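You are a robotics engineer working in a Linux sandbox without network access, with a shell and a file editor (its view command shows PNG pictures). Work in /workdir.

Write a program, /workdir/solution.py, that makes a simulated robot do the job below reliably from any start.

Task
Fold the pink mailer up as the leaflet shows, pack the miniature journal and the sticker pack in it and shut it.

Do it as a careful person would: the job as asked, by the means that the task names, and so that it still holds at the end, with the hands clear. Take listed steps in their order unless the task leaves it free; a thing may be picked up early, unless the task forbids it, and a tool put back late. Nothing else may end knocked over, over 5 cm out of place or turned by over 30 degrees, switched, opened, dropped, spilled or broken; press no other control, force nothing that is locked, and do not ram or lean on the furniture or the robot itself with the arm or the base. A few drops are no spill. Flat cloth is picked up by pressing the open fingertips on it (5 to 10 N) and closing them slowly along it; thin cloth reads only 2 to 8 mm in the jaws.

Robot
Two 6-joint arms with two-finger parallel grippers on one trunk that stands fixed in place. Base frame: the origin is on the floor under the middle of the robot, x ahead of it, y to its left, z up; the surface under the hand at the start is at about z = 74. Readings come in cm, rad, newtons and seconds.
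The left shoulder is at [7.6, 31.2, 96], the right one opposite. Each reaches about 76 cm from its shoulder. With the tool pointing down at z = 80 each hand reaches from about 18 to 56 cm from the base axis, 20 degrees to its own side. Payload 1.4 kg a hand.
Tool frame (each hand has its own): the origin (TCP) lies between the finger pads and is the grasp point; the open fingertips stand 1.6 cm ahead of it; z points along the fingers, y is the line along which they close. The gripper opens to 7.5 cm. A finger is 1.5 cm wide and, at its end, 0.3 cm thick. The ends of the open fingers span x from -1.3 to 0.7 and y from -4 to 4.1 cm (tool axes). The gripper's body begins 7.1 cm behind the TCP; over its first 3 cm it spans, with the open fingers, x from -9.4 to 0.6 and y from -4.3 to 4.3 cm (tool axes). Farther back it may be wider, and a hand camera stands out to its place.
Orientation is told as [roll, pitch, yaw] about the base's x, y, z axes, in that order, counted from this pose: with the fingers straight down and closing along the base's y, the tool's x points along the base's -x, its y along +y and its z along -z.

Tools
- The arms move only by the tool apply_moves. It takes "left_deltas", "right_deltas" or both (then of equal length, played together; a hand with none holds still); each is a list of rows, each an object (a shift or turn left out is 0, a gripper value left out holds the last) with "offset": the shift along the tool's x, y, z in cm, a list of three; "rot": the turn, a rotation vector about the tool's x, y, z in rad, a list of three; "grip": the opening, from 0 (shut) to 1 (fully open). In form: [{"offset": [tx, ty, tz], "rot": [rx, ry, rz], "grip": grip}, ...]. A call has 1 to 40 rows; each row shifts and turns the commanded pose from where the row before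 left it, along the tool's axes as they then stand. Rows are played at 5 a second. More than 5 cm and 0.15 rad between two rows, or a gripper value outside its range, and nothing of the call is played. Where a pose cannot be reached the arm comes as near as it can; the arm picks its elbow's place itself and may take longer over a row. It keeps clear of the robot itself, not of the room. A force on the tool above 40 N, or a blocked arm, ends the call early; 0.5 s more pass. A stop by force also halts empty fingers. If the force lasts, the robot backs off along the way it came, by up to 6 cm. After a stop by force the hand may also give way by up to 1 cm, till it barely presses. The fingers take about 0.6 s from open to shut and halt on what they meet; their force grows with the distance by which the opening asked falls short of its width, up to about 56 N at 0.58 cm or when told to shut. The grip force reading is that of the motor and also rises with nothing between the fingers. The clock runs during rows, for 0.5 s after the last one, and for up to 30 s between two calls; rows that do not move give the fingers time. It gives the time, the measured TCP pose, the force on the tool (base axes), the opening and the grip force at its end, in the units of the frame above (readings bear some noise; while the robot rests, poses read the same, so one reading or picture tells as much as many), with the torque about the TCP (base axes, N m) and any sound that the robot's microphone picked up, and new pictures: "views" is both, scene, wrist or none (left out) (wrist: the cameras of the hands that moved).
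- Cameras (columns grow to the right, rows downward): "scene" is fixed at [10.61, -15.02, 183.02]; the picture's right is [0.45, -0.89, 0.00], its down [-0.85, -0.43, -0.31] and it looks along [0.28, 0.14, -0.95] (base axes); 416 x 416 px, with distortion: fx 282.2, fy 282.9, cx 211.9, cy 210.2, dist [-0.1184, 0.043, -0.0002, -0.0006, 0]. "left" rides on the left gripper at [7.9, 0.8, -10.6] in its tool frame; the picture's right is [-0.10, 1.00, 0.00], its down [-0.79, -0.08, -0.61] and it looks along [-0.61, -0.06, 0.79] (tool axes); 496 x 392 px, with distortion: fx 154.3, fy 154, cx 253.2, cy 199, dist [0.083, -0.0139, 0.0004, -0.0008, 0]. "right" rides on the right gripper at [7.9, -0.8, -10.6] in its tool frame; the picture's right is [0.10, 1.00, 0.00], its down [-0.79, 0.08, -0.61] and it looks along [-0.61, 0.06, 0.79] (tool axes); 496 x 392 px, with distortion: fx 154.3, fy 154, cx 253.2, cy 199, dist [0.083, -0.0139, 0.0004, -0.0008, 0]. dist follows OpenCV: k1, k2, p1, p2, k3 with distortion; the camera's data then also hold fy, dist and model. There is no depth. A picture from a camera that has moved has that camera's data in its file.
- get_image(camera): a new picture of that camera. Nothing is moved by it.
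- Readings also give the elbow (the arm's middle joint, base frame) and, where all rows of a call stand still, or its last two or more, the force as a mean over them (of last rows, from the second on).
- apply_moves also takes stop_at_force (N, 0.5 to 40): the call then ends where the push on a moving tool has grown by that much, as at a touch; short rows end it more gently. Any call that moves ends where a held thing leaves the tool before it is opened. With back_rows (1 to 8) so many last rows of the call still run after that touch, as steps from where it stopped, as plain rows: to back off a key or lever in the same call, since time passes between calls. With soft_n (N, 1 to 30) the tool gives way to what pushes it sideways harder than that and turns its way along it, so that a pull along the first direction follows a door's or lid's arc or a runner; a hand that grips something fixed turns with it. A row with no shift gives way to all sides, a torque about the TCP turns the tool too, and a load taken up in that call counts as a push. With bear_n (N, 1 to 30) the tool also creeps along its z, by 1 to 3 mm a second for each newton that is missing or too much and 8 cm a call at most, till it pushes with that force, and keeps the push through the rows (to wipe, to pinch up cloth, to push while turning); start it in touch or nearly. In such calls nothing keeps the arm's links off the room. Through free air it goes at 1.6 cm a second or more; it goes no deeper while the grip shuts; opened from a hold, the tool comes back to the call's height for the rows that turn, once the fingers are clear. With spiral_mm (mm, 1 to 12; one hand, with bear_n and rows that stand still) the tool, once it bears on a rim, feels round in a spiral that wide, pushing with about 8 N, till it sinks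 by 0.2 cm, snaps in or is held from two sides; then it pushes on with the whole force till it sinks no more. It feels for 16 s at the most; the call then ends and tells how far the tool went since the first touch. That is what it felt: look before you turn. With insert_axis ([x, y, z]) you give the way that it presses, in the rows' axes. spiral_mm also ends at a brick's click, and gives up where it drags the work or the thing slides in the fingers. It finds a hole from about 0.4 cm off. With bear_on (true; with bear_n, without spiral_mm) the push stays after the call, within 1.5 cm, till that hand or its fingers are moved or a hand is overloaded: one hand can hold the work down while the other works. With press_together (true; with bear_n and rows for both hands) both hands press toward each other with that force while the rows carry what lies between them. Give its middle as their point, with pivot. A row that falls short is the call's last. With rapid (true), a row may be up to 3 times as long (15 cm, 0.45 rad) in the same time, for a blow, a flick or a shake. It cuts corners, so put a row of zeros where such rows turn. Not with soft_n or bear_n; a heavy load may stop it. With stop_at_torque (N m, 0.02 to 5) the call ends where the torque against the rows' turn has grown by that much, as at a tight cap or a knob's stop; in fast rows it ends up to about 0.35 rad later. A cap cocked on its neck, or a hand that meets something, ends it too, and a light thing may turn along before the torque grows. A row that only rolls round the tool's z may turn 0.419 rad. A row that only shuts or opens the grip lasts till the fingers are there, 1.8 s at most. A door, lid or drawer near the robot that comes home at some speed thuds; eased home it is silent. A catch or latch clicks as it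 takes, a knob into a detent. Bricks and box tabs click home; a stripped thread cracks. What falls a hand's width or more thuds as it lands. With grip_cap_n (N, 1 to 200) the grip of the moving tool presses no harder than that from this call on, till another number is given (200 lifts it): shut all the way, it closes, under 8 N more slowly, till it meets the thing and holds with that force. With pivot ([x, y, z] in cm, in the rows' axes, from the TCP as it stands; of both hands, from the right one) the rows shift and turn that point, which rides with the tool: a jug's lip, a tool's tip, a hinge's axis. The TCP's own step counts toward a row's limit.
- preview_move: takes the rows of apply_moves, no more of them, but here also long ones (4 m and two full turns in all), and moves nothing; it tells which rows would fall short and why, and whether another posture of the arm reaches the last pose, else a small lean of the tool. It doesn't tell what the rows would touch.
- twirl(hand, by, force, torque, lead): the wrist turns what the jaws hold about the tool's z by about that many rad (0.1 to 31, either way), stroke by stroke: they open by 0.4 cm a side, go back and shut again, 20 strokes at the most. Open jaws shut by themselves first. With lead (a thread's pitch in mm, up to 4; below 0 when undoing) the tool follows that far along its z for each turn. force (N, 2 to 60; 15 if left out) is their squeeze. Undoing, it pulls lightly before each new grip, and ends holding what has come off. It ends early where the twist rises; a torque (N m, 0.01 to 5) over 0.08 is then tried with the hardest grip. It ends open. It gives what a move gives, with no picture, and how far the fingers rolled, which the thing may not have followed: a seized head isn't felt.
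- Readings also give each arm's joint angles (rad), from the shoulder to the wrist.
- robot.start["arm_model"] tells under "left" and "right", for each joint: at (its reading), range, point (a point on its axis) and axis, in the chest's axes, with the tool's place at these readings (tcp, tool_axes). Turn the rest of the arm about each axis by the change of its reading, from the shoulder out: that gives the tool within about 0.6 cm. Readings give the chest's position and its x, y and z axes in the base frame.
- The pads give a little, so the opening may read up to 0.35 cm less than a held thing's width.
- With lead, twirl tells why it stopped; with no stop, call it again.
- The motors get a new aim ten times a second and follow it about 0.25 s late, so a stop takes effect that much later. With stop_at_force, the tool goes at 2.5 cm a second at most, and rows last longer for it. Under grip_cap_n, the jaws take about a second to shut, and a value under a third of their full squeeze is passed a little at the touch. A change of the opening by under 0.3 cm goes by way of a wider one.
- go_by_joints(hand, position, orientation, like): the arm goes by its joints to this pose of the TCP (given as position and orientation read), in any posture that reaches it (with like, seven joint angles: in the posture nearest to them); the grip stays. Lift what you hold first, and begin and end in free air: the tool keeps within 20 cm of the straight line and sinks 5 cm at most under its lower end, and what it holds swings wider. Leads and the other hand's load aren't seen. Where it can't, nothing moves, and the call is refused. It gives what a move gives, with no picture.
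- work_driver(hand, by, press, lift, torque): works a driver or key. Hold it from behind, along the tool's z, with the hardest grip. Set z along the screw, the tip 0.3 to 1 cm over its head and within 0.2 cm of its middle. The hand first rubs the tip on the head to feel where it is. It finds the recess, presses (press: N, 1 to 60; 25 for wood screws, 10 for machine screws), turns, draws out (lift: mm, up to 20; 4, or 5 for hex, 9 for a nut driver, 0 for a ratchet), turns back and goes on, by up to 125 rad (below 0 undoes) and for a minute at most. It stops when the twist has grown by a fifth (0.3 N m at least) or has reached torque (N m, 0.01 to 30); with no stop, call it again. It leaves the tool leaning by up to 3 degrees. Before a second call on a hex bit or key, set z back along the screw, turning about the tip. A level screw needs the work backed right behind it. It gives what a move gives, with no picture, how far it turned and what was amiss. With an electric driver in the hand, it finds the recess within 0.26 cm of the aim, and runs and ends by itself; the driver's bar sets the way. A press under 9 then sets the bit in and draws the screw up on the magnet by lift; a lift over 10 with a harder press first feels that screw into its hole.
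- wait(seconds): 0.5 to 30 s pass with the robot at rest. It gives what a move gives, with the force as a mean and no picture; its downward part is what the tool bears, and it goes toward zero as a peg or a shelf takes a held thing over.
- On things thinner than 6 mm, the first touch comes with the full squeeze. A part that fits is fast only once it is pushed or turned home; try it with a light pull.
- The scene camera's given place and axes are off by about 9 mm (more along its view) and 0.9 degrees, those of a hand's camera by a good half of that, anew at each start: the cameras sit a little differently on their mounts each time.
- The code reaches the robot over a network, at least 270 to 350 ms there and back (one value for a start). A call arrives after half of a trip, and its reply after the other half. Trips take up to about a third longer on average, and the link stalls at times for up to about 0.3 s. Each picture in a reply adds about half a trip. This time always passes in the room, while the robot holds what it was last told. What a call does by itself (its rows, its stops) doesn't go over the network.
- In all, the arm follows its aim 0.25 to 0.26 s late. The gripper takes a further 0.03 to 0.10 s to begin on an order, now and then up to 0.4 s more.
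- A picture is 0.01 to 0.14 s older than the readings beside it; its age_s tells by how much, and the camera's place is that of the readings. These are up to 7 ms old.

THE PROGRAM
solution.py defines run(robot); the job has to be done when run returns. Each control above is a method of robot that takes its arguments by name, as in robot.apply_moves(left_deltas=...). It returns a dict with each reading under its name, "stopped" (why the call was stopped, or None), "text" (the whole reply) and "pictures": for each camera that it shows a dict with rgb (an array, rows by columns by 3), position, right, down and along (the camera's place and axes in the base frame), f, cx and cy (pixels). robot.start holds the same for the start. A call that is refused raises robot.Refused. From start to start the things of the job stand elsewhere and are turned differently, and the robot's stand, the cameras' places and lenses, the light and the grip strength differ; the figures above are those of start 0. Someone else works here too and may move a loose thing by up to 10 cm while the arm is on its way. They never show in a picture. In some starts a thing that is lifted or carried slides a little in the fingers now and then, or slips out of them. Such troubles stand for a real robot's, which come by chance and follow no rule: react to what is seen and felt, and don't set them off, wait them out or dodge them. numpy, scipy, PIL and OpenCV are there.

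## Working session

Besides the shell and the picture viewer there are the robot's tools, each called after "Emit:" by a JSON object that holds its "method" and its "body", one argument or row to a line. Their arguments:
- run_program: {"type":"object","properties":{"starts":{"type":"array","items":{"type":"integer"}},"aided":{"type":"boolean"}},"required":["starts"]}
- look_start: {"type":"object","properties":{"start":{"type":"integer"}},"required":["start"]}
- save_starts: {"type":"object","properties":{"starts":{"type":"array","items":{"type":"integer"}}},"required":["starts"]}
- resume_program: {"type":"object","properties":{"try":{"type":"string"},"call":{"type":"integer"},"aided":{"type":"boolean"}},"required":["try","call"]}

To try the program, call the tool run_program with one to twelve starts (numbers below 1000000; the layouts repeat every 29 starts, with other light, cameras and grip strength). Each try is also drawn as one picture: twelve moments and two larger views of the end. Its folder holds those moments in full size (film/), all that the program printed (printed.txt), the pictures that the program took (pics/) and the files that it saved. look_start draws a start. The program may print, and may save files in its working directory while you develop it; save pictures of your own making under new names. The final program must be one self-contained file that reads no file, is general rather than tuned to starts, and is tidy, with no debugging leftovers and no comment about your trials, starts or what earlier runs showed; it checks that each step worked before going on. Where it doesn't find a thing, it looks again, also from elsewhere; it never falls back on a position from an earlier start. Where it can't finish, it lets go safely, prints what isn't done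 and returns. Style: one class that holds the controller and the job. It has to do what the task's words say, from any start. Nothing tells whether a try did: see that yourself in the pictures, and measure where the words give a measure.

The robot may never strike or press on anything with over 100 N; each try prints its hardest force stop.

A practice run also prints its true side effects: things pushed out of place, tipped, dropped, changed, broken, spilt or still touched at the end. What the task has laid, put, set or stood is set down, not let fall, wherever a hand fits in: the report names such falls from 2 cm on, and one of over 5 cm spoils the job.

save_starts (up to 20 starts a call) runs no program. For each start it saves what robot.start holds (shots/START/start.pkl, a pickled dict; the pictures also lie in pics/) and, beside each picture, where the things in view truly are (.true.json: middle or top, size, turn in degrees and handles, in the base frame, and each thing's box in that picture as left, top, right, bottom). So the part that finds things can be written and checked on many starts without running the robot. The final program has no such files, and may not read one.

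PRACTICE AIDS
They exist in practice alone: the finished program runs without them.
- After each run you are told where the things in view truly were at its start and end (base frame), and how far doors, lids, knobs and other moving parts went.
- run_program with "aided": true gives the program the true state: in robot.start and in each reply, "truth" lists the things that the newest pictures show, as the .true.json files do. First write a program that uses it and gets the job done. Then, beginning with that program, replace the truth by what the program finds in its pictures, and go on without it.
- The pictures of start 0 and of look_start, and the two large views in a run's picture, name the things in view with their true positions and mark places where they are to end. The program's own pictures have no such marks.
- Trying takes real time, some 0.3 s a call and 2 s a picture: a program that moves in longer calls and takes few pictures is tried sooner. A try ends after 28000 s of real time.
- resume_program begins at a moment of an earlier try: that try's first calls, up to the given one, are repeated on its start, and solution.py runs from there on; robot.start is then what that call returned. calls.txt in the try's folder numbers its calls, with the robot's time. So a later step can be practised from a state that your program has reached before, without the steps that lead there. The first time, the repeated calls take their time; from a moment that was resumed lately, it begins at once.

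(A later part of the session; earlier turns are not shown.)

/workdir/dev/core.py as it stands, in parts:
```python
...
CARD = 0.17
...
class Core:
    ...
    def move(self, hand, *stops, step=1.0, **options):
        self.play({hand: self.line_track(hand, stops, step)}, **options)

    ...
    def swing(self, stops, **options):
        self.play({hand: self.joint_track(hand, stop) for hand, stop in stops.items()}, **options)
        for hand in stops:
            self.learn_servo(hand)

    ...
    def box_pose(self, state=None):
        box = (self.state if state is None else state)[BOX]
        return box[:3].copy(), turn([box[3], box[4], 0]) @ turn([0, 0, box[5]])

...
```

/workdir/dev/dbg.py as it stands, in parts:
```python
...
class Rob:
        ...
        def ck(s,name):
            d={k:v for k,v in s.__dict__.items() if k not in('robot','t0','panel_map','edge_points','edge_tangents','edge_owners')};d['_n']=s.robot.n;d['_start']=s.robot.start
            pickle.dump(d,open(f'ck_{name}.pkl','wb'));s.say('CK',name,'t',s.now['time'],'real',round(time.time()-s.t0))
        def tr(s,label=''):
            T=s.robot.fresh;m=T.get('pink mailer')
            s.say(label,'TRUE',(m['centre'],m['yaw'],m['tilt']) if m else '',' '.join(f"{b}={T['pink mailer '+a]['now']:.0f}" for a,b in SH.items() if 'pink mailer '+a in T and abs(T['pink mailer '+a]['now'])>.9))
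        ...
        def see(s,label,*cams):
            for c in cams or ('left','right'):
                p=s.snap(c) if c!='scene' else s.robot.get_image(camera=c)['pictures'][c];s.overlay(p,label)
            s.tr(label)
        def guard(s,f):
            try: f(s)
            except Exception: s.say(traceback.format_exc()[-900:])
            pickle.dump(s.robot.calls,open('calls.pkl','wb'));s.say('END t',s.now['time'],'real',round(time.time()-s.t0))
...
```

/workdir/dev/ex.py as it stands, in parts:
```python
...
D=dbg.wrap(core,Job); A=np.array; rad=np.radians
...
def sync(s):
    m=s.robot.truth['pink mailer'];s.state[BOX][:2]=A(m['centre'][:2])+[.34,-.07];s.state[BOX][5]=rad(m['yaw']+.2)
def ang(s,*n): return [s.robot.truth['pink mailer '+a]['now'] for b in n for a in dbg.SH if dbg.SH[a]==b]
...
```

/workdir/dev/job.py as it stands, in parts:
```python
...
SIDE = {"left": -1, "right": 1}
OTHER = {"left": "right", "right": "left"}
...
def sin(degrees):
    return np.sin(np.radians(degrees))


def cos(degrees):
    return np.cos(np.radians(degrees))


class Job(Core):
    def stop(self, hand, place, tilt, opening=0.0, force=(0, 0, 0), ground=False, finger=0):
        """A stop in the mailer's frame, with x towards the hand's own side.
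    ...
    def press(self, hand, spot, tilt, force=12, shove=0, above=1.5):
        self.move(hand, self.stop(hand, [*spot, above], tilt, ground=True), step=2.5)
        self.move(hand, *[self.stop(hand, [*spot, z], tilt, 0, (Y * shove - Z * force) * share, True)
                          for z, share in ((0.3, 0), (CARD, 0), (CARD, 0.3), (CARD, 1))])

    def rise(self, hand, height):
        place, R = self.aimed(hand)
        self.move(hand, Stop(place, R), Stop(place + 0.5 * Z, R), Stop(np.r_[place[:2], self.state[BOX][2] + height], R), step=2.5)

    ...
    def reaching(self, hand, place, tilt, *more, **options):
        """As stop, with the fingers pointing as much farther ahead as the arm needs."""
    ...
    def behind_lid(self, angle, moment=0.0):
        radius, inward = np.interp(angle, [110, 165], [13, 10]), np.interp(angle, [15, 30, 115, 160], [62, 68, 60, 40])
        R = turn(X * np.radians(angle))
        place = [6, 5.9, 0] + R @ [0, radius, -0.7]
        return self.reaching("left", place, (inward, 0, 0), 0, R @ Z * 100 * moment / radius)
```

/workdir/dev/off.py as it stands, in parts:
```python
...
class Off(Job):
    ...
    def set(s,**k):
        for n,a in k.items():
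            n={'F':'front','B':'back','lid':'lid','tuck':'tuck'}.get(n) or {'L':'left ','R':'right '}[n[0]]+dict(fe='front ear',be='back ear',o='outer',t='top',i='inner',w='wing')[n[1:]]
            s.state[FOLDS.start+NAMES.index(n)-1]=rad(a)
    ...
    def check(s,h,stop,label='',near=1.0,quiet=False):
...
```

Emit:
{"method": "resume_program", "body": {
  "try": "040_start1",
  "call": 131,
  "aided": true
}}

```text
start 1: the program ran to its end; ended at 355 s after 28 calls; force stops 0; side effects: none; picture: runs/041_start1/film.png
truly, at the start (base frame, cm): pink mailer middle [37.6, -0.7, 74.1], turned -84.0 degrees; miniature journal middle [31.5, 42.5, 74.9], turned 28.0 degrees; pink mailer inside top [38.0, -0.7, 74.3], turned -84.0 degrees; sticker pack middle [26.7, -28.2, 74.8], turned 44.0 degrees; pink mailer right front ear middle [30.2, -13.7, 74.1], turned to -0.0 degrees (shut 90.0, open 0.0); pink mailer left inner wall middle [35.6, 18.5, 74.1], turned to 0.0 degrees (shut 90.0, open 0.0); pink mailer left wall top middle [35.9, 15.3, 74.1], turned to 0.0 degrees (shut 90.0, open 0.0); pink mailer left outer wall middle [36.2, 12.0, 74.1], turned to -0.0 degrees (shut 90.0, open 0.0); pink mailer right outer wall middle [38.9, -13.4, 74.1], turned to -0.0 degrees (shut 90.0, open 0.0); pink mailer right wall top middle [39.2, -16.7, 74.1], turned to 0.0 degrees (shut 90.0, open 0.0); pink mailer right inner wall middle [39.6, -19.9, 74.1], turned to 0.0 degrees (shut 90.0, open 0.0); pink mailer left front ear middle [27.6, 10.4, 74.1], turned to -0.0 degrees (shut 90.0, open 0.0); pink mailer left back ear middle [45.0, 12.2, 74.1], turned to 0.0 degrees (shut 90.0, open 0.0); pink mailer front wall middle [28.8, -1.6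, 74.1], turned to 0.0 degrees (shut 90.0, open 0.0); pink mailer right back ear middle [47.5, -11.8, 74.1], turned to 0.0 degrees (shut 90.0, open 0.0); pink mailer left lid wing middle [54.0, 11.9, 74.1], turned to 0.0 degrees (shut 90.0, open 0.0)
truly, at the end (base frame, cm): pink mailer middle [36.9, 0.9, 74.2], turned -77.0 degrees; miniature journal middle [31.5, 42.5, 74.9], turned 28.0 degrees; pink mailer inside top [37.3, 1.0, 74.3], turned -77.0 degrees; sticker pack middle [26.7, -28.2, 74.8], turned 44.0 degrees; pink mailer right lid wing middle [45.5, -7.9, 85.9], turned to -31.5 degrees (shut 90.0, open 0.0); pink mailer right wall top middle [40.6, -14.7, 74.2], turned to 1.1 degrees (shut 90.0, open 0.0); pink mailer right outer wall middle [39.9, -11.5, 74.2], turned to -0.0 degrees (shut 90.0, open 0.0); pink mailer right inner wall middle [41.4, -17.9, 74.2], turned to -0.0 degrees (shut 90.0, open 0.0); pink mailer right back ear middle [45.9, -9.4, 76.9], turned to -1.1 degrees (shut 90.0, open 0.0); pink mailer left lid wing middle [38.9, 12.5, 85.4], turned to 17.8 degrees (shut 90.0, open 0.0); pink mailer right front ear middle [31.3, -12.9, 74.7], turned to 1.1 degrees (shut 90.0, open 0.0); pink mailer left back ear middle [40.4, 14.2, 76.9], turned to -1.1 degrees (shut 90.0, open 0.0); pink mailer lid middle [42.1, 2.1, 85.5], turned to 25.1 degrees (shut 90.0, open 0.0); pink mailer left inner wall middle [32.5, 19.6, 75.2], turned to 1.0 degrees (shut 90.0, open 0.0); pink mailer left wall top middle [33.2, 16.6, 74.3], turned to 16.1 degrees (shut 90.0, open 0.0); pink mailer tuck flap middle [39.8, 1.6, 93.5], turned to -0.0 degrees (shut 90.0, open 0.0)
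truly, parts that move: pink mailer right front ear turns from 90 (shut) to 0 (open) degrees: -0 at the start, -0 to 1.1 on the way, 1.1 at the end; pink mailer left inner wall turns from 90 (shut) to 0 (open) degrees: 0 at the start, -0.8 to 4 on the way, 1 at the end; pink mailer left wall top turns from 90 (shut) to 0 (open) degrees: 0 at the start, 0 to 22 on the way, 16.1 at the end; pink mailer left outer wall turns from 90 (shut) to 0 (open) degrees: -0 at the start, -0 to 15.1 on the way, 0 at the end; pink mailer right outer wall turns from 90 (shut) to 0 (open) degrees: -0 at the start, -0.1 to 4.4 on the way, -0 at the end; pink mailer right wall top turns from 90 (shut) to 0 (open) degrees: 0 at the start, 0 to 1.1 on the way, 1.1 at the end; pink mailer right inner wall turns from 90 (shut) to 0 (open) degrees: 0 at the start, 0 to 0 on the way, -0 at the end; pink mailer left front ear turns from 90 (shut) to 0 (open) degrees: -0 at the start, -0 to 0.1 on the way, 0.1 at the end
```

```bash
cd /workdir && dev/L; dev/V 3 .5 ''
```

```text
/workdir/runs/041_start1
[134]  l at [-6.24 17.56  5.61] err [-0.24  0.05 -0.28] felt [0.8 0.2 0.7] w 0.0 44.1
[134]  TRUE ([37.4, 0.9, 74.1], -80.0, 0) F=10 B=40 Lo=1 Lw=19 Rfe=1
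[135] 45 l at [-6.04 15.57  8.84] err [-0.04 -0.02  0.15] felt [ 0.3 -0.4 -0.2] w 0.0 43.9
[135]  TRUE ([37.4, 0.9, 74.1], -80.0, 0) F=10 B=51 lid=2 Lo=1 Lw=19 Rfe=1
[136] 60 l at [-6.14 12.74 11.08] err [-0.14 -0.26  0.17] felt [ 1.  -0.7 -0.3] w 0.0 43.4
[136]  TRUE ([37.4, 0.9, 74.1], -80.0, 0) F=10 B=63 lid=4 Lo=1 Lw=19 Rfe=1
[137] 75 l at [-6.28 10.77 11.76] err [-0.28  0.83 -0.62] felt [ 0.4 -3.5  1. ] w 0.0 44.4
[137]  TRUE ([37.4, 0.9, 74.1], -80.0, 0) F=10 B=67 lid=10 Lo=1 Lw=19 Rfe=1 Rbe=-2
[138] TEXT the right forearm leant on something, up to 4 N
[138] 90 l at [-6.62  7.75 12.33] err [-0.62  1.15 -0.67] felt [ 1.9 -4.5  0.4] w 0.0 43.5
[138]  TRUE ([37.2, 1.0, 74.1], -78.0, 0) F=10 B=72 lid=18 Lo=1 Lw=18 Rfe=1 Rbe=-10
[139] 105 l at [-6.73  5.98 12.26] err [-0.73  2.77 -0.47] felt [ 1.6 -7.6  0. ] w 0.0 43.2
[139]  TRUE ([37.1, 1.0, 74.1], -77.0, 0) F=10 B=74 lid=28 Lo=1 Lw=18 Rfe=1 Rbe=-8
[141]  TRUE ([37.1, 1.0, 74.1], -77.0, 0) F=10 B=43 lid=13 Lo=1 Lw=18 Rfe=1 Rbe=-1
[143] CK half t 319.9 real 37
[144] 65 l at [-5.98 11.94 11.54] err [ 0.02 -0.09  0.06] felt [ 0.3 -0.2 -0.1] w 0.0 43.8
[144]  TRUE ([36.9, 0.9, 74.4], -77.0, 1) F=10 B=58 lid=14 Lw=18 Rfe=1 Rbe=-1 Ro=1 Rt=1 Rw=-32
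[145] 80 l at [-5.98  8.72 12.69] err [ 0.02 -0.12  0.01] felt [ 0.4 -0.8 -0.3] w 0.0 43.4
[145]  TRUE ([36.9, 0.9, 74.5], -77.0, 2) B=71 lid=16 Lo=1 Lw=18 Rfe=1 Rbe=-1 Ro=2 Rt=1 Rw=-32
[146] 95 l at [-6.12  5.24 12.92] err [-0.12 -0.23 -0.09] felt [ 1.2 -1.4 -0.8] w 0.0 43.5
[146]  TRUE ([36.9, 0.9, 74.3], -77.0, 1) B=86 lid=17 Lo=1 Lw=18 Rfe=1 Rbe=-1 Ro=1 Rt=1 Rw=-32
[147] 110 l at [-6.21  1.57 12.3 ] err [-0.21 -0.54 -0.15] felt [ 1.6 -1.1 -1.1] w 0.0 43.5
[147]  TRUE ([36.9, 0.9, 74.2], -77.0, 0) B=102 lid=17 Lo=1 Lw=18 Rfe=1 Rbe=-1 Rt=1 Rw=-32
[148] 125 l at [-6.16 -1.34 10.33] err [-0.16 -0.82 -0.05] felt [ 1.4 -0.7 -2.5] w 0.0 44.2
[148]  TRUE ([36.9, 0.9, 74.1], -77.0, 0) B=118 lid=18 Lo=1 Lw=18 Rfe=1 Rbe=-1 Rt=1 Rw=-32
[149] 140 l at [-6.29 -3.17  7.79] err [-0.29 -0.81 -0.05] felt [ 1.7 -0.5 -3.1] w 0.0 43.6
[149]  TRUE ([36.9, 0.9, 74.1], -77.0, 0) lid=18 Lw=18 Rfe=1 Rbe=-1 Rt=1 Rw=-32
[150] 152 l at [-6.29 -4.08  5.54] err [-0.29 -0.85 -0.1 ] felt [ 1.4 -0.4 -4.2] w 0.0 43.7
[150]  TRUE ([36.9, 0.9, 74.1], -77.0, 0) F=10 lid=30 Lbe=-4 Lw=18 Rfe=1 Rbe=-4 Rt=1 Rw=-32
[151] 165 l at [-6.26 -4.28  3.31] err [-0.26 -0.7   0.04] felt [ 2.1  0.1 -5.4] w 0.0 43.4
[151]  TRUE ([36.9, 0.9, 74.1], -77.0, 0) F=10 lid=50 Lbe=-8 Lw=18 Rfe=1 Rbe=-8 Rt=1 Rw=-32
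[153] bover TRUE ([36.9, 0.9, 74.1], -77.0, 0) F=10 lid=50 Lbe=-9 Lw=18 Rfe=1 Rbe=-9 Rt=1 Rw=-32
[157] back TRUE ([36.9, 0.9, 74.2], -77.0, 0) lid=25 Lbe=-1 Lt=16 Li=1 Lw=18 Rfe=1 Rbe=-1 Rt=1 Rw=-32
[157] CK back t 342.0 real 65
[159] later TRUE ([36.9, 0.9, 74.2], -77.0, 0) lid=25 Lbe=-1 Lt=16 Li=1 Lw=18 Rfe=1 Rbe=-1 Rt=1 Rw=-32
[159] END t 354.0 real 70
```

View /workdir/view/a.png

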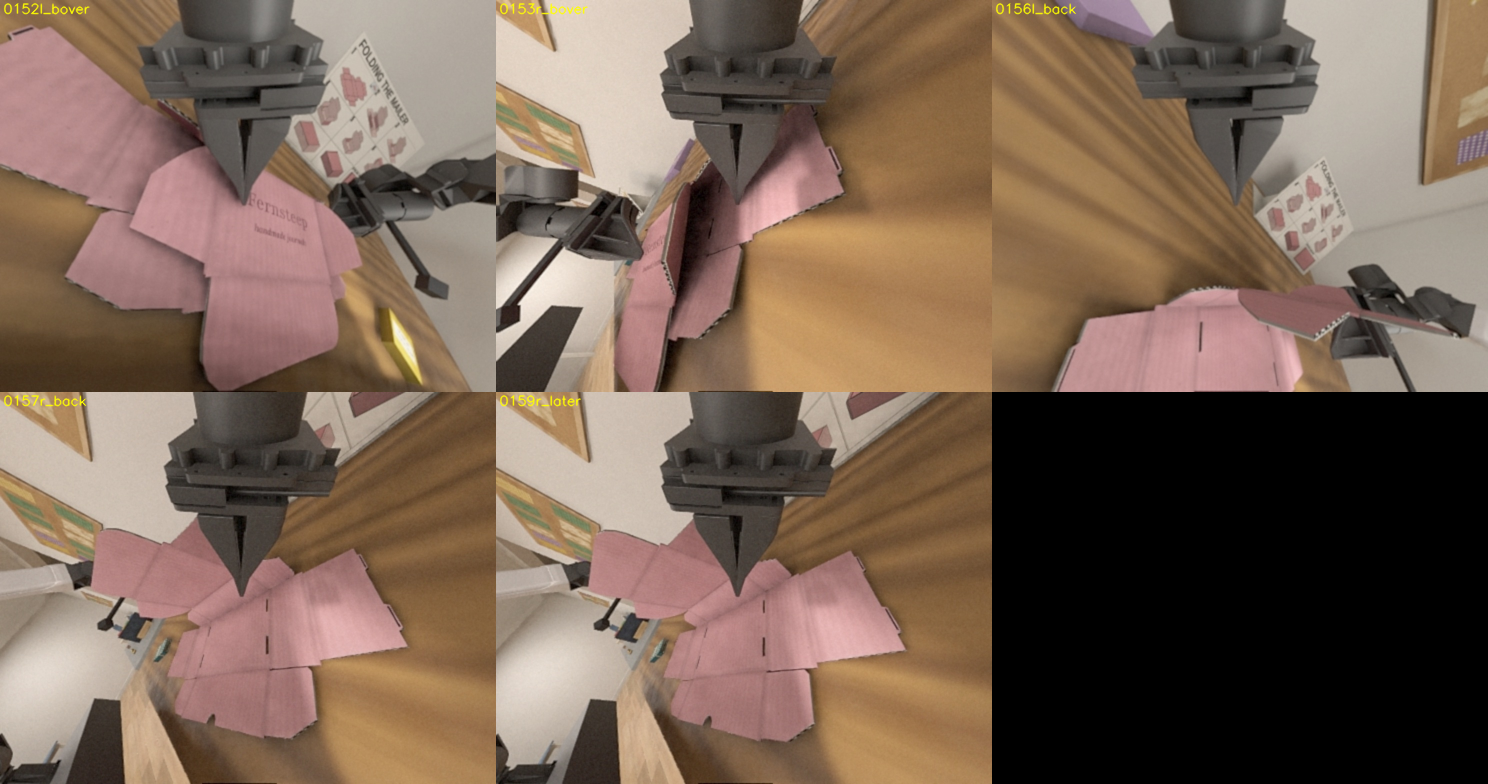

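```bash
cd /workdir && cat >> dev/job.py <<'E'

    def before_front(self, angle, share=1.0, back=0.0):
        out, across = np.array([0, -cos(angle), sin(angle)]), np.array([0, sin(angle), cos(angle)])
        hook = np.interp(angle, [10, 70], [1, 0]) * (0.8 * out + [0, 0.2, -0.8] + 0.3 * across)
        place = [2.8, -5.9 - back, 0.1] + 5.1 * out - 0.3 * across + hook
        force = np.interp(angle, [10, 28], [0, 6.5]) * across - np.interp(angle, [30, 70], [4, 0]) * out
        return self.stop("left", place, (np.interp(angle, [10, 90], [12, 25]), np.interp(angle, [10, 100], [14, 30]), 90), 0, share * force)
E
cat > /tmp/a.py <<'E'
import sys;sys.path.insert(0,'/workdir/dev')
from off import *
s=Off(37.7,.8,-80);s.set(F=10,Lt=16,Lw=18,B=33)
s.check('right',s.stop('right',[0,2,.17],(38,0,0),ground=True))
for a in (10,30,50,70,90,110,137):
    s.set(F=a);s.check('left',s.before_front(a),a)
s.set(F=76);s.check('left',s.behind_lid(30));s.check('right',s.stop('right',[13,-1.5,.17],(50,0,0),ground=True))
for a in (30,60,90,110,125,140):
    s.set(B=a);s.check('left',s.behind_lid(a),a);s.check('right',s.stop('right',[13,-1.5,.17],(50,0,0),ground=True))
E
python3 /tmp/a.py
cat > solution.py <<'E'
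import sys; sys.path.insert(0,'/workdir/dev')
from ex import *
I=np.interp
def exp(s):
    h='left';s.press('right',[0,2],(38,0,0),28,above=3)
    st=s.before_front(10,0,1);s.swing({h:s.stop(h,[14,-2,12],(20,10,40))});s.swing({h:st._replace(place=st.place+4*Z)});s.move(h,st,s.before_front(10,0,.2),s.before_front(10));s.st(h);s.tr()
    s.move('right',s.stop('right',[0,2,CARD],(38,0,0),0,[0,-5,-28],True))
    for aa in ((15,20,28),(36,45),(55,65),(78,90),(102,115),(126,137),(145,)): s.move(h,*map(s.before_front,aa),step=.5);s.st(h,aa[-1]);s.tr();assert ang(s,'F')[0]>15
    s.see('fover','right');s.move(h,*[s.before_front(a,0) for a in (137,120,100,80,70)],s.before_front(70,0,1));s.rise(h,12);s.rise('right',8);s.tr();sync(s);s.ck('front')
    s.swing({h:s.stop(h,[18,0,12],(45,0,0))});s.press('right',[13,-1.5],(50,0,0),28,above=5)
    s.move(h,s.reaching(h,[19,15,9],(60,0,0)),s.reaching(h,[18,18,4],(62,0,0)),s.behind_lid(18),s.behind_lid(30),step=2);s.st(h);s.tr()
    for a in (45,60,75,90,105,120,132,142): s.move(h,s.behind_lid(a,I(a,[33,80,140],[0,.25,.4])));s.st(h,a);s.tr()
    s.see('bover','right');s.move(h,*[s.behind_lid(a) for a in (135,120,105,90,75,62)],s.reaching(h,[18,12,12],(55,0,0)),step=2);s.rise('right',9);s.swing({h:s.stop(h,[18,0,12],(35,0,0))});s.see('back','left','right');sync(s);s.ck('back')
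def run(robot): D(robot,'/workdir/runs/040_start1/ck_half.pkl').guard(exp)
E
```

```text
 r [0.  2.  0.4] | floor:tip 0.2, back:body 0.4, lid:body 0.1, right back ear:body 0.8, right wing:body 0.0
10 l [ -2.8 -11.5   0.3] | front:tip -0.1, OTHER:cam 2.7
30 l [ -2.8 -10.7   2.3] | front:tip -0.1
50 l [-2.8 -9.4  3.8] | front:tip -0.1
70 l [-2.8 -7.9  4.8] | front:tip 0.0
90 l [-2.8 -6.2  5.2] | front:tip 0.1
110 l [-2.8 -4.4  5. ] | front:tip 0.1
137 l [-2.8 -2.4  3.8] | front:tip 0.1
 l [-6.  17.5  5.9] | lid:fing -0.3, left wing:fing -1.0
 r [13.  -1.5  0.4] | right outer:tip 0.1, TABLE:body 1.8
30 l [-6.  17.5  5.9] | lid:fing -0.3, tuck:fing 1.0, left wing:fing -0.8
 r [13.  -1.5  0.4] | right outer:tip 0.1, TABLE:body 1.8
60 l [-6.  13.  10.9] | lid:tip -0.2, left wing:fing -0.8
 r [13.  -1.5  0.4] | right outer:tip 0.1, TABLE:body 1.8
90 l [-6.   6.6 13. ] | lid:fing 0.1, left wing:fing 0.1
 r [13.  -1.5  0.4] | right outer:tip 0.1, TABLE:body 1.8
110 l [-6.   2.1 12.5] | lid:tip 0.1, left wing:tip 0.3
 r [13.  -1.5  0.4] | right back ear:fing 0.6, right outer:tip 0.1, TABLE:body 1.8
125 l [-6.  -0.5 10.4] | lid:tip 0.1, left wing:tip 0.6
 r [13.  -1.5  0.4] | right back ear:fing 0.3, right outer:tip 0.1, TABLE:body 1.8
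140 l [-6.  -2.4  7.8] | lid:tip 0.2, left wing:tip 0.9
 r [13.  -1.5  0.4] | right back ear:fing 0.2, right outer:tip 0.1, TABLE:body 1.8
```

```bash
cd /workdir && sed -i 's/\[0,2\],(38,0,0)/[1.5,1.2],(31,3,0)/; s/\[0,2,CARD\],(38,0,0)/[1.5,1.2,CARD],(31,3,0)/; s/\[13,-1.5\]/[13.5,-3]/' solution.py
```

```text
(no output)
```

Emit:
{"method": "resume_program", "body": {
  "try": "040_start1",
  "call": 131,
  "aided": true
}}

```text
start 1: the program ran to its end; ended at 367 s after 35 calls; force stops 0; side effects: none; picture: runs/042_start1/film.png
truly, at the start (base frame, cm): pink mailer middle [37.6, -0.7, 74.1], turned -84.0 degrees; miniature journal middle [31.5, 42.5, 74.9], turned 28.0 degrees; pink mailer inside top [38.0, -0.7, 74.3], turned -84.0 degrees; sticker pack middle [26.7, -28.2, 74.8], turned 44.0 degrees; pink mailer right front ear middle [30.2, -13.7, 74.1], turned to -0.0 degrees (shut 90.0, open 0.0); pink mailer left inner wall middle [35.6, 18.5, 74.1], turned to 0.0 degrees (shut 90.0, open 0.0); pink mailer left wall top middle [35.9, 15.3, 74.1], turned to 0.0 degrees (shut 90.0, open 0.0); pink mailer left outer wall middle [36.2, 12.0, 74.1], turned to -0.0 degrees (shut 90.0, open 0.0); pink mailer right outer wall middle [38.9, -13.4, 74.1], turned to -0.0 degrees (shut 90.0, open 0.0); pink mailer right wall top middle [39.2, -16.7, 74.1], turned to 0.0 degrees (shut 90.0, open 0.0); pink mailer right inner wall middle [39.6, -19.9, 74.1], turned to 0.0 degrees (shut 90.0, open 0.0); pink mailer left front ear middle [27.6, 10.4, 74.1], turned to -0.0 degrees (shut 90.0, open 0.0); pink mailer left back ear middle [45.0, 12.2, 74.1], turned to 0.0 degrees (shut 90.0, open 0.0); pink mailer front wall middle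 [28.8, -1.6, 74.1], turned to 0.0 degrees (shut 90.0, open 0.0); pink mailer right back ear middle [47.5, -11.8, 74.1], turned to 0.0 degrees (shut 90.0, open 0.0); pink mailer left lid wing middle [54.0, 11.9, 74.1], turned to 0.0 degrees (shut 90.0, open 0.0)
truly, at the end (base frame, cm): pink mailer middle [37.2, 0.7, 74.2], turned -80.0 degrees; miniature journal middle [31.5, 42.5, 74.9], turned 28.0 degrees; pink mailer inside top [37.6, 0.7, 74.3], turned -80.0 degrees; sticker pack middle [26.7, -28.2, 74.8], turned 44.0 degrees; pink mailer right front ear middle [31.8, -12.6, 76.3], turned to 1.0 degrees (shut 90.0, open 0.0); pink mailer right wall top middle [40.1, -15.2, 74.2], turned to 1.2 degrees (shut 90.0, open 0.0); pink mailer right outer wall middle [39.5, -11.9, 74.1], turned to -0.0 degrees (shut 90.0, open 0.0); pink mailer right inner wall middle [40.7, -18.3, 74.2], turned to -0.0 degrees (shut 90.0, open 0.0); pink mailer left lid wing middle [43.9, 12.8, 85.6], turned to 17.8 degrees (shut 90.0, open 0.0); pink mailer left inner wall middle [33.8, 19.5, 75.2], turned to 1.0 degrees (shut 90.0, open 0.0); pink mailer right back ear middle [46.1, -10.0, 76.8], turned to -0.7 degrees (shut 90.0, open 0.0); pink mailer right lid wing middle [48.4, -8.4, 85.4], turned to 0.5 degrees (shut 90.0, open 0.0); pink mailer left wall top middle [34.4, 16.5, 74.3], turned to 16.1 degrees (shut 90.0, open 0.0); pink mailer left back ear middle [41.8, 13.8, 76.8], turned to -0.7 degrees (shut 90.0, open 0.0); pink mailer left outer wall middle [35.0, 13.3, 74.2], turned to 0.0 degrees (shut 90.0, open 0.0); pink mailer left front ear middle [27.4, 11.2, 76.2], turned to 0.1 degrees (shut 90.0, open 0.0)
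truly, parts that move: pink mailer right front ear turns from 90 (shut) to 0 (open) degrees: -0 at the start, -0 to 1.1 on the way, 1 at the end; pink mailer left inner wall turns from 90 (shut) to 0 (open) degrees: 0 at the start, 0 to 1.1 on the way, 1 at the end; pink mailer left wall top turns from 90 (shut) to 0 (open) degrees: 0 at the start, 0 to 16.2 on the way, 16.1 at the end; pink mailer left outer wall turns from 90 (shut) to 0 (open) degrees: -0 at the start, -0 to 1.4 on the way, 0 at the end; pink mailer right outer wall turns from 90 (shut) to 0 (open) degrees: -0 at the start, -0.1 to 2.4 on the way, -0 at the end; pink mailer right wall top turns from 90 (shut) to 0 (open) degrees: 0 at the start, 0 to 1.2 on the way, 1.2 at the end; pink mailer right inner wall turns from 90 (shut) to 0 (open) degrees: 0 at the start, 0 to 0 on the way, -0 at the end; pink mailer left front ear turns from 90 (shut) to 0 (open) degrees: -0 at the start, -0 to 0.1 on the way, 0.1 at the end
```

```bash
cd /workdir && dev/L; dev/V 2 .6 ''
```

```text
/workdir/runs/042_start1
[136]  l at [ -3.04 -11.64   0.45] err [-0.24 -0.13  0.13] felt [ 0.6  4.6 -2.3] w 0.0 43.7
[136]  TRUE ([37.4, 0.9, 74.1], -80.0, 0) F=9 B=32 Lo=1 Lt=16 Rfe=1
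[138] 28 l at [ -2.99 -10.9    2.44] err [-0.19 -0.1   0.32] felt [1.2 7.9 0.7] w 0.0 44.1
[138]  TRUE ([37.4, 0.9, 74.1], -80.0, 0) F=29 B=32 Lo=1 Lt=16 Rfe=1
[139] 45 l at [-3.03 -9.74  3.95] err [-0.23  0.04  0.47] felt [ 1.5  7.7 -1.1] w 0.0 43.5
[139]  TRUE ([37.4, 0.9, 74.1], -80.0, 0) F=47 B=32 Lo=1 Lt=16 Rfe=1
[140] 65 l at [-3.   -7.2   5.38] err [-0.2   1.11  0.78] felt [ 1.5  4.9 -0.8] w 0.0 43.5
[140]  TRUE ([37.4, 0.9, 74.1], -80.0, 0) F=77 B=32 Lo=1 Lt=16 Rfe=1
[141] 90 l at [-2.69 -4.73  6.26] err [0.11 1.47 1.06] felt [ 0.7  4.  -1.5] w 0.0 44.2
[141]  TRUE ([37.4, 0.9, 74.1], -80.0, 0) F=104 B=32 Lo=1 Lt=16 Rfe=1
[142] 115 l at [-3.69 -2.17  5.39] err [-0.89  1.85  0.54] felt [ 0.   0.1 -0.2] w 0.0 43.9
[142]  TRUE ([37.4, 0.9, 74.1], -80.0, 0) F=49 B=32 Lo=1 Lt=16 Li=1 Rfe=1
[143] 137 l at [-4.43 -1.69  3.1 ] err [-1.63  0.68 -0.7 ] felt [ 0.  -0.1  0.1] w 0.0 43.7
[143]  TRUE ([37.4, 0.9, 74.1], -80.0, 0) F=49 B=32 Lo=1 Lt=16 Li=1 Rfe=1
[144] 145 l at [-4.47 -1.76  2.23] err [-1.67  0.14 -1.04] felt [ 0.   0.4 -0.7] w 0.0 44.0
[144]  TRUE ([37.4, 0.9, 74.1], -80.0, 0) F=49 B=32 Lo=1 Lt=16 Li=1 Rfe=1
[145] fover TRUE ([37.4, 0.9, 74.1], -80.0, 0) F=49 B=32 Lo=1 Lt=16 Li=1 Rfe=1
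[148]  TRUE ([37.3, 0.7, 74.1], -80.0, 0) F=49 B=32 Lo=1 Lw=18 Rfe=1
[148] CK front t 326.7 real 23
[152]  l at [-6.31 17.58  5.59] err [-0.31  0.07 -0.3 ] felt [0.9 0.1 0.7] w 0.0 43.4
[152]  TRUE ([37.3, 0.7, 74.2], -80.0, 0) F=49 B=38 Lo=1 Lw=20 Rfe=1
[153] 45 l at [-6.09 15.51  8.59] err [-0.09 -0.07 -0.1 ] felt [ 0.9  0.1 -0.3] w 0.0 43.8
[153]  TRUE ([37.3, 0.7, 74.6], -80.0, 3) F=48 B=49 lid=2 Lo=1 Lw=19 Rfe=1 Ro=2 Rt=1
[154] 60 l at [-6.07 12.77 10.92] err [-0.07 -0.24  0.01] felt [ 1.1 -0.1 -0.2] w 0.0 43.7
[154]  TRUE ([37.3, 0.7, 74.5], -80.0, 2) F=48 B=60 lid=4 Lo=1 Lw=20 Rfe=1 Rbe=-1 Ro=2 Rt=1
[155] 75 l at [-6.08  9.51 12.3 ] err [-0.08 -0.44 -0.07] felt [ 0.9 -0.7 -0.1] w 0.0 43.9
[155]  TRUE ([37.3, 0.7, 74.5], -80.0, 2) F=48 B=74 lid=5 Lo=1 Lw=18 Rfe=1 Rbe=-2 Ro=2 Rt=1
[156] 90 l at [-6.06  6.19 12.78] err [-0.06 -0.41 -0.22] felt [ 0.6 -1.3 -0.3] w 0.0 43.7
[156]  TRUE ([37.2, 0.7, 74.5], -80.0, 2) F=48 B=88 lid=6 Lo=1 Lw=18 Rfe=1 Rbe=-2 Ro=2 Rt=1
[157] 105 l at [-6.18  2.68 12.43] err [-0.18 -0.54 -0.3 ] felt [ 1.2 -1.3 -0.7] w 0.0 43.7
[157]  TRUE ([37.2, 0.7, 74.3], -80.0, 1) F=48 B=104 lid=6 Lo=1 Lw=18 Rfe=1 Rbe=-2 Rt=1
[158] 120 l at [-6.18 -0.65 10.79] err [-0.18 -0.93 -0.35] felt [ 0.8 -0.9 -1.3] w 0.0 43.8
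[158]  TRUE ([37.2, 0.7, 74.2], -80.0, 0) B=121 lid=6 Lo=1 Lw=18 Rfe=1 Rbe=-1 Rt=1
[159] 132 l at [-6.3  -2.72  8.84] err [-0.3  -1.24 -0.4 ] felt [ 0.9 -0.6 -2.3] w 0.0 43.8
[159]  TRUE ([37.2, 0.7, 74.2], -80.0, 0) F=48 lid=6 Lw=18 Rfe=1 Rbe=-1 Rt=1
[160] 142 l at [-6.23 -3.56  7.31] err [-0.23 -1.02 -0.17] felt [ 1.3 -0.6 -3.8] w 0.0 43.9
[160]  TRUE ([37.2, 0.7, 74.2], -80.0, 0) F=48 lid=13 Lbe=-3 Lw=18 Rfe=1 Rbe=-4 Rt=1
[161] bover TRUE ([37.2, 0.7, 74.2], -80.0, 0) F=48 lid=13 Lw=18 Rfe=1 Rbe=-5 Rt=1
[166] back TRUE ([37.2, 0.7, 74.2], -80.0, 0) Lt=16 Li=1 Lw=18 Rfe=1 Rt=1
[166] CK back t 365.5 real 53
[166] END t 365.5 real 53
```

View /workdir/view/a.png

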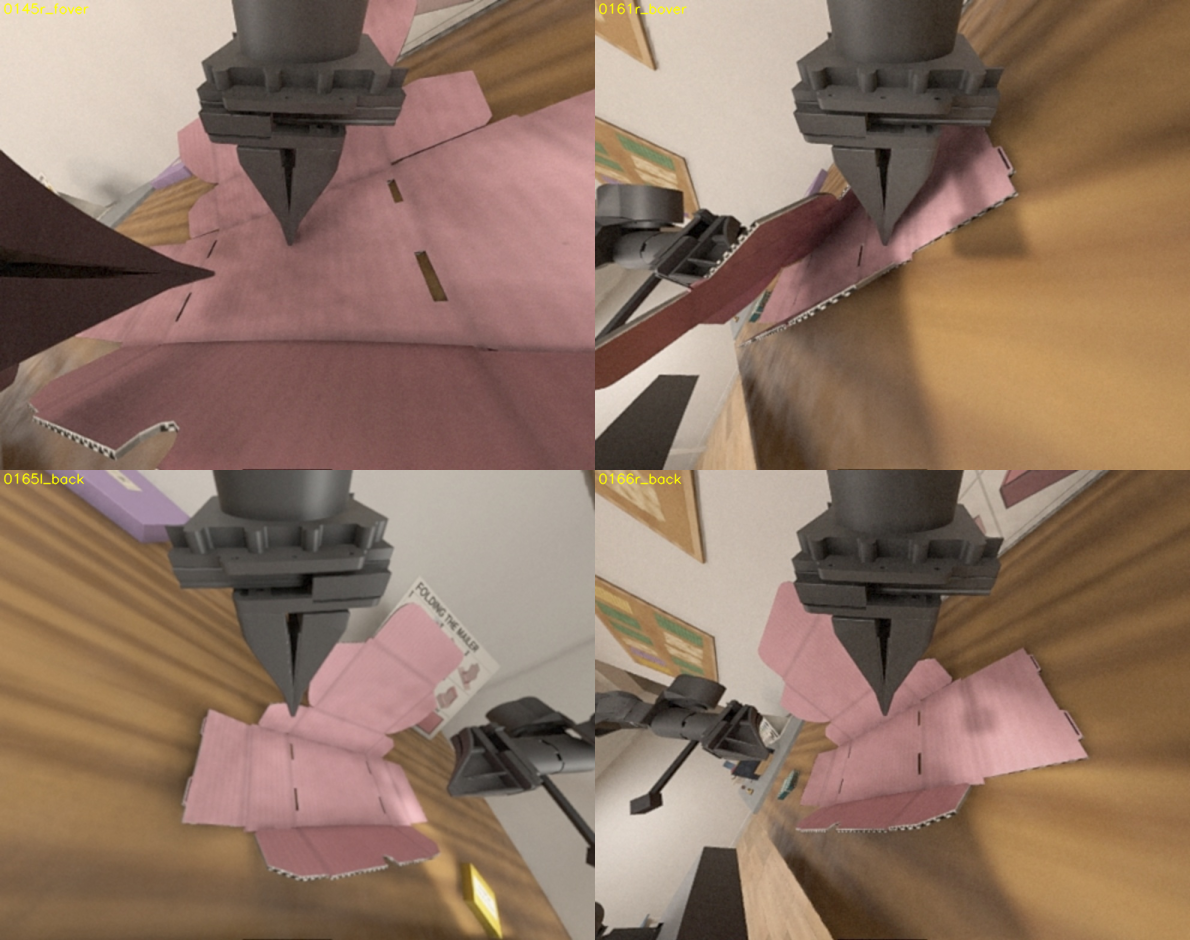

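```bash
cd /workdir && sed -i 's/(0.8 \* out + \[0, 0.2, -0.8\]/(1.2 * out + [0, 0.2, -0.8]/; s/+ 5.1 \* out - 0.3/+ 4.7 * out - 0.3/; s/np.interp(angle, \[10, 28\], \[0, 6.5\])/np.interp(angle, [10, 28, 90, 135], [0, 4, 4.8, 6])/' dev/job.py
cat > solution.py <<'E'
import sys; sys.path.insert(0,'/workdir/dev')
from ex import *
I=np.interp
def exp(s):
    h='left';s.press('right',[1.5,1.2],(31,3,0),28,-3,above=3)
    st=s.before_front(45,0,1);s.move(h,st._replace(place=st.place+4*Z),st,step=2)
    for T in (0,0,5,25):
        s.move(h,*[s.before_front(a,I(a,[50,100],[0,1])) for a in (55,70,85,100,112,124,135)]);s.st(h);s.tr()
        if T: s.now=s.robot.wait(seconds=T);s.st(h);s.tr()
        s.move(h,*[s.before_front(a,0) for a in (130,115,100,80,60,50)]);s.tr(T)
    s.rise(h,12);s.rise('right',8);s.tr();sync(s);s.ck('front')
def run(robot): D(robot,'/workdir/runs/042_start1/ck_front.pkl').guard(exp)
E
```

```text
(no output)
```

Emit:
{"method": "resume_program", "body": {
  "try": "042_start1",
  "call": 148,
  "aided": true
}}

```text
start 1: the program ran to its end; ended at 391 s after 15 calls; force stops 0; side effects: none; picture: runs/043_start1/film.png
truly, at the start (base frame, cm): pink mailer middle [37.6, -0.7, 74.1], turned -84.0 degrees; miniature journal middle [31.5, 42.5, 74.9], turned 28.0 degrees; pink mailer inside top [38.0, -0.7, 74.3], turned -84.0 degrees; sticker pack middle [26.7, -28.2, 74.8], turned 44.0 degrees; pink mailer right front ear middle [30.2, -13.7, 74.1], turned to -0.0 degrees (shut 90.0, open 0.0); pink mailer left inner wall middle [35.6, 18.5, 74.1], turned to 0.0 degrees (shut 90.0, open 0.0); pink mailer left wall top middle [35.9, 15.3, 74.1], turned to 0.0 degrees (shut 90.0, open 0.0); pink mailer left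 outer wall middle [36.2, 12.0, 74.1], turned to -0.0 degrees (shut 90.0, open 0.0); pink mailer right outer wall middle [38.9, -13.4, 74.1], turned to -0.0 degrees (shut 90.0, open 0.0); pink mailer right wall top middle [39.2, -16.7, 74.1], turned to 0.0 degrees (shut 90.0, open 0.0); pink mailer right inner wall middle [39.6, -19.9, 74.1], turned to 0.0 degrees (shut 90.0, open 0.0); pink mailer left front ear middle [27.6, 10.4, 74.1], turned to -0.0 degrees (shut 90.0, open 0.0); pink mailer left back ear middle [45.0, 12.2, 74.1], turned to 0.0 degrees (shut 90.0, open 0.0); pink mailer front wall middle [28.8, -1.6, 74.1], turned to 0.0 degrees (shut 90.0, open 0.0); pink mailer right back ear middle [47.5, -11.8, 74.1], turned to 0.0 degrees (shut 90.0, open 0.0); pink mailer left lid wing middle [54.0, 11.9, 74.1], turned to 0.0 degrees (shut 90.0, open 0.0)
truly, at the end (base frame, cm): pink mailer middle [37.2, 0.6, 74.1], turned -80.0 degrees; miniature journal middle [31.5, 42.5, 74.9], turned 28.0 degrees; pink mailer inside top [37.6, 0.7, 74.3], turned -80.0 degrees; sticker pack middle [26.7, -28.2, 74.8], turned 44.0 degrees; pink mailer back wall middle [45.5, 2.1, 75.7], turned to 32.1 degrees (shut 90.0, open 0.0); pink mailer front wall middle [31.1, -0.5, 77.1], turned to 83.7 degrees (shut 90.0, open 0.0); pink mailer lid middle [52.7, 3.4, 80.4], turned to 0.3 degrees (shut 90.0, open 0.0); pink mailer left front ear middle [28.9, 11.4, 76.9], turned to -0.8 degrees (shut 90.0, open 0.0); pink mailer right back ear middle [47.5, -9.9, 75.6], turned to -0.3 degrees (shut 90.0, open 0.0); pink mailer right outer wall middle [39.5, -12.0, 74.2], turned to 0.0 degrees (shut 90.0, open 0.0); pink mailer right front ear middle [33.2, -12.4, 76.9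], turned to -0.8 degrees (shut 90.0, open 0.0); pink mailer right lid wing middle [54.7, -7.3, 80.4], turned to 0.4 degrees (shut 90.0, open 0.0); pink mailer right wall top middle [40.0, -15.2, 74.2], turned to -0.0 degrees (shut 90.0, open 0.0); pink mailer left back ear middle [43.2, 14.0, 75.6], turned to -0.0 degrees (shut 90.0, open 0.0); pink mailer left outer wall middle [34.9, 13.2, 74.2], turned to 0.6 degrees (shut 90.0, open 0.0); pink mailer left lid wing middle [50.6, 13.9, 81.0], turned to 17.5 degrees (shut 90.0, open 0.0)
truly, parts that move: pink mailer right front ear turns from 90 (shut) to 0 (open) degrees: -0 at the start, -11.9 to 1 on the way, -0.8 at the end; pink mailer left inner wall turns from 90 (shut) to 0 (open) degrees: 0 at the start, 0 to 1.1 on the way, 1 at the end; pink mailer left wall top turns from 90 (shut) to 0 (open) degrees: 0 at the start, 0 to 16.2 on the way, 16 at the end; pink mailer left outer wall turns from 90 (shut) to 0 (open) degrees: -0 at the start, -0 to 1.4 on the way, 0.6 at the end; pink mailer right outer wall turns from 90 (shut) to 0 (open) degrees: -0 at the start, -0 to 0.9 on the way, 0 at the end; pink mailer right wall top turns from 90 (shut) to 0 (open) degrees: 0 at the start, 0 to 0 on the way, -0 at the end; pink mailer right inner wall turns from 90 (shut) to 0 (open) degrees: 0 at the start, 0 to 0 on the way, -0 at the end; pink mailer left front ear turns from 90 (shut) to 0 (open) degrees: -0 at the start, -11.9 to 0.1 on the way, -0.8 at the end
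```

```bash
cd /workdir && dev/L
```

```text
/workdir/runs/043_start1
[152]  l at [-3.15 -3.11  3.45] err [-0.35 -0.33 -0.19] felt [ 1.6  6.3 -7.1] w 0.0 44.1
[152]  TRUE ([37.3, 0.7, 74.1], -80.0, 0) F=136 B=32 Lfe=-3 Lt=16 Li=1 Rfe=-3
[153] 0 TRUE ([37.3, 0.7, 74.1], -80.0, 0) F=70 B=32 Lt=16
[154]  l at [-3.02 -2.5   3.94] err [-0.22  0.28  0.31] felt [ 1.4  4.9 -7. ] w 0.0 43.5
[154]  TRUE ([37.3, 0.7, 74.1], -80.0, 0) F=138 B=32 Lfe=-4 Lt=16 Li=1 Rfe=-4
[155] 0 TRUE ([37.3, 0.7, 74.1], -80.0, 0) F=74 B=32 Lt=16
[156]  l at [-2.92 -2.41  3.99] err [-0.12  0.38  0.35] felt [ 1.1  4.6 -6.7] w 0.0 43.6
[156]  TRUE ([37.3, 0.7, 74.1], -80.0, 0) F=138 B=32 Lfe=-5 Lt=16 Li=1 Rfe=-5
[157]  l at [-2.96 -2.27  3.88] err [-0.16  0.52  0.24] felt [ 0.4  3.2 -4.7] w 0.0 43.9
[157]  TRUE ([37.3, 0.7, 74.1], -80.0, 0) F=140 B=32 Lfe=-10 Lt=16 Li=1 Rfe=-10
[158] 5 TRUE ([37.3, 0.7, 74.1], -80.0, 0) F=82 B=32 Lt=16
[159]  l at [-2.91 -2.26  4.12] err [-0.11  0.53  0.48] felt [ 1.   4.1 -6.2] w 0.0 43.1
[159]  TRUE ([37.3, 0.7, 74.1], -80.0, 0) F=138 B=32 Lfe=-5 Lt=16 Li=1 Rfe=-5
[160]  l at [-2.91 -2.11  3.94] err [-0.11  0.68  0.31] felt [-0.2  2.2 -3.2] w 0.0 43.7
[160]  TRUE ([37.3, 0.7, 74.1], -80.0, 0) F=140 B=32 Lfe=-12 Lt=16 Li=1 Rfe=-12
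[161] 25 TRUE ([37.3, 0.7, 74.1], -80.0, 0) F=84 B=32 Lt=16
[163]  TRUE ([37.2, 0.6, 74.1], -80.0, 0) F=84 B=32 Lw=18
[163] CK front t 391.1 real 43
[163] END t 391.1 real 43
```

```bash
cd /workdir && cat >> dev/job.py <<'E'

    def dwell(self, seconds=6):
        self.now = self.robot.wait(seconds=seconds)

    def beside_ear(self, hand, end, angle, share=1.0, gap=0.0, z=2.6):
        """end: -1 for the front ear, 1 for the back ear."""
        out, across = np.array([cos(angle), -end * sin(angle), 0]), np.array([-sin(angle), -end * cos(angle), 0])
        if end < 0:
            tilt = blend(angle, {0: (30, 12, -55), 90: (30, 10, -40), 140: (22, 5, -40)})
        else:
            tilt = blend(angle, {0: (52, 0, 0), 60: (48, 10, 0), 100: (30, 30, 0), 140: (12, 40, 0)})
        stop = self.stop(hand, [9.48, end * 6.15, z] + 4.1 * out - gap * across, tilt, 0, 2.3 * share * across)
        return self.touching(stop, hand, across)

    def touching(self, stop, hand, push):
        """A stop drawn back so that the fingertips' rim, not their middle, meets the card."""
        push = self.box_pose()[1] @ (push * [SIDE[hand], 1, 1])
        return stop._replace(place=stop.place - push * (CARD / 2 + np.abs(push @ stop.axes) @ [0.55, 0.17, 0]))

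    def rolling(self, hand, outer, roll, inward, opening, force=0.0, along=3.0):
        """The inner fingertip on the inner wall, with the outer wall and the two creases of its top at these angles."""
        angles = np.array([outer, outer + roll / 2, outer + roll, outer + roll - 90])
        lengths = np.array([5.9, 0.68, along, 0.2])
        push = np.array([-sin(outer + roll), 0, cos(outer + roll)])
        return self.stop(hand, [9.82 + lengths @ cos(angles), -0.5, 0.1 + lengths @ sin(angles)],
                         (inward, np.interp(outer, [20, 80], [0, 22]), 0), opening, force * push, finger=-1)


def blend(at, table):
    """Interpolates the rows of a table."""
    return [np.interp(at, list(table), column) for column in zip(*table.values())]
E
cat > /tmp/a.py <<'E'
import sys;sys.path.insert(0,'/workdir/dev')
from off import *
s=Off(37.5,.6,-80);s.set(F=84,Lt=16,Lw=18,B=84,lid=3)
for h in ('left','right'):
  S=h[0].upper();s.check(h,s.stop(h,[18,0,12],(35,0,0)),quiet=True)
  s.check(OTHER[h],s.stop(OTHER[h],[3,0,.17],(22,24,0),ground=True))
  for end,n in ((-1,'fe'),(1,'be')):
    for a in (0,30,60,90,115,140):
        s.set(**{S+n:a});s.check(h,s.beside_ear(h,end,a),a,near=.7)
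    s.set(**{S+n:84})
h='left';s.check(h,s.stop(h,[18,0,12],(35,0,0)),quiet=True);s.check('right',s.stop('right',[4,0,.17],(22,24,0),ground=True))
for k in ((0,20,55,0),(30,35,55,0),(60,40,55,0),(91,45,45,2),(91,90,25,4.4),(91,135,12,3.2),(90,180,0,.9)):
    s.set(Lo=k[0],Lt=k[1]/2,Li=k[1]/2);s.check(h,s.rolling(h,*k),k,near=.7)
E
python3 /tmp/a.py
```

```text
 r [3.  0.  0.6] | floor:tip 0.2, lid:fing 0.2, right wing:body 0.2
0 l [-13.6  -6.7   2.6] | left front ear:tip -0.2
30 l [-13.2  -4.4   2.6] | left front ear:tip 0.0
60 l [-11.8  -2.8   2.6] | left front ear:tip 0.1
90 l [-10.   -2.1   2.6] | left front ear:tip 0.1
115 l [-8.3 -2.2  2.6] | left front ear:tip 0.1, left wing:body -0.6
140 l [-6.7 -3.   2.6] | left front ear:tip 0.1, left wing:body -0.8
0 l [-13.6   6.8   2.6] | left back ear:tip -0.1
30 l [-13.3   4.6   2.6] | left back ear:tip 0.1
60 l [-11.9   2.8   2.6] | left back ear:tip 0.1
90 l [-9.7  2.   2.6] | left back ear:tip 0.1, left wing:body -1.5
115 l [-8.1  2.3  2.6] | lid:fing 0.7, left back ear:tip 0.1, left wing:fing -1.0
140 l [-6.7  3.1  2.6] | lid:fing 0.7, left back ear:tip 0.2, left wing:body -0.2
 l [-3.  -0.   0.6] | floor:tip 0.2, lid:fing 0.2, left front ear:body 0.2, left wing:body -0.2
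0 r [13.6 -6.7  2.6] | right front ear:tip -0.2
30 r [13.2 -4.4  2.6] | right front ear:tip 0.0
60 r [11.8 -2.8  2.6] | right front ear:tip 0.1
90 r [10.  -2.   2.6] | right front ear:tip 0.1
115 r [ 8.3 -2.2  2.6] | right front ear:tip 0.1, right wing:body 0.1
140 r [ 6.7 -3.   2.6] | right front ear:tip 0.1, right wing:body 0.0
0 r [13.6  6.8  2.6] | right back ear:tip -0.1
30 r [13.3  4.6  2.6] | right back ear:tip 0.1
60 r [11.9  2.8  2.6] | right back ear:tip 0.1, right wing:body 0.6
90 r [9.7 2.1 2.6] | right back ear:tip 0.1, right wing:fing -1.0
115 r [8.1 2.3 2.6] | lid:fing 0.7, right back ear:tip 0.1, right wing:fing -0.2
140 r [6.7 3.1 2.6] | lid:fing 0.7, right back ear:tip 0.1, right wing:fing 0.4
 r [ 4.  -0.   0.6] | floor:tip 0.2, lid:fing 0.2, right front ear:body 0.3, right wing:fing 0.2
(0, 20, 55, 0) l [-19.3  -0.5   1.1] | left inner:tip -0.2, TABLE:body 1.6
(30, 35, 55, 0) l [-16.8  -0.5   6.2] | left inner:tip 0.1
(60, 40, 55, 0) l [-12.6  -0.5   8.9] | left inner:tip 0.1
(91, 45, 45, 2) l [-8.1 -0.2  8.2] | left top:tip 0.6, left inner:tip 0.1, left wing:fing -0.6
(91, 90, 25, 4.4) l [-8.2 -0.2  5.8] | left front ear:tip 0.5, left back ear:tip 0.4, left outer:tip 0.4, left top:tip 0.7, left inner:tip 0.1, left wing:fing -0.6
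(91, 135, 12, 3.2) l [-8.4 -0.4  3.9] | left front ear:tip 0.0, left back ear:tip 0.2, left outer:tip 0.2, left top:tip 0.6, left inner:tip 0.1, left wing:fing -0.6
(90, 180, 0, 0.9) l [-9.4 -0.5  3. ] | left front ear:tip -0.2, left back ear:tip 0.2, left outer:fing 0.0, left top:fing 0.0, left inner:tip 0.2, left wing:fing 0.1
```

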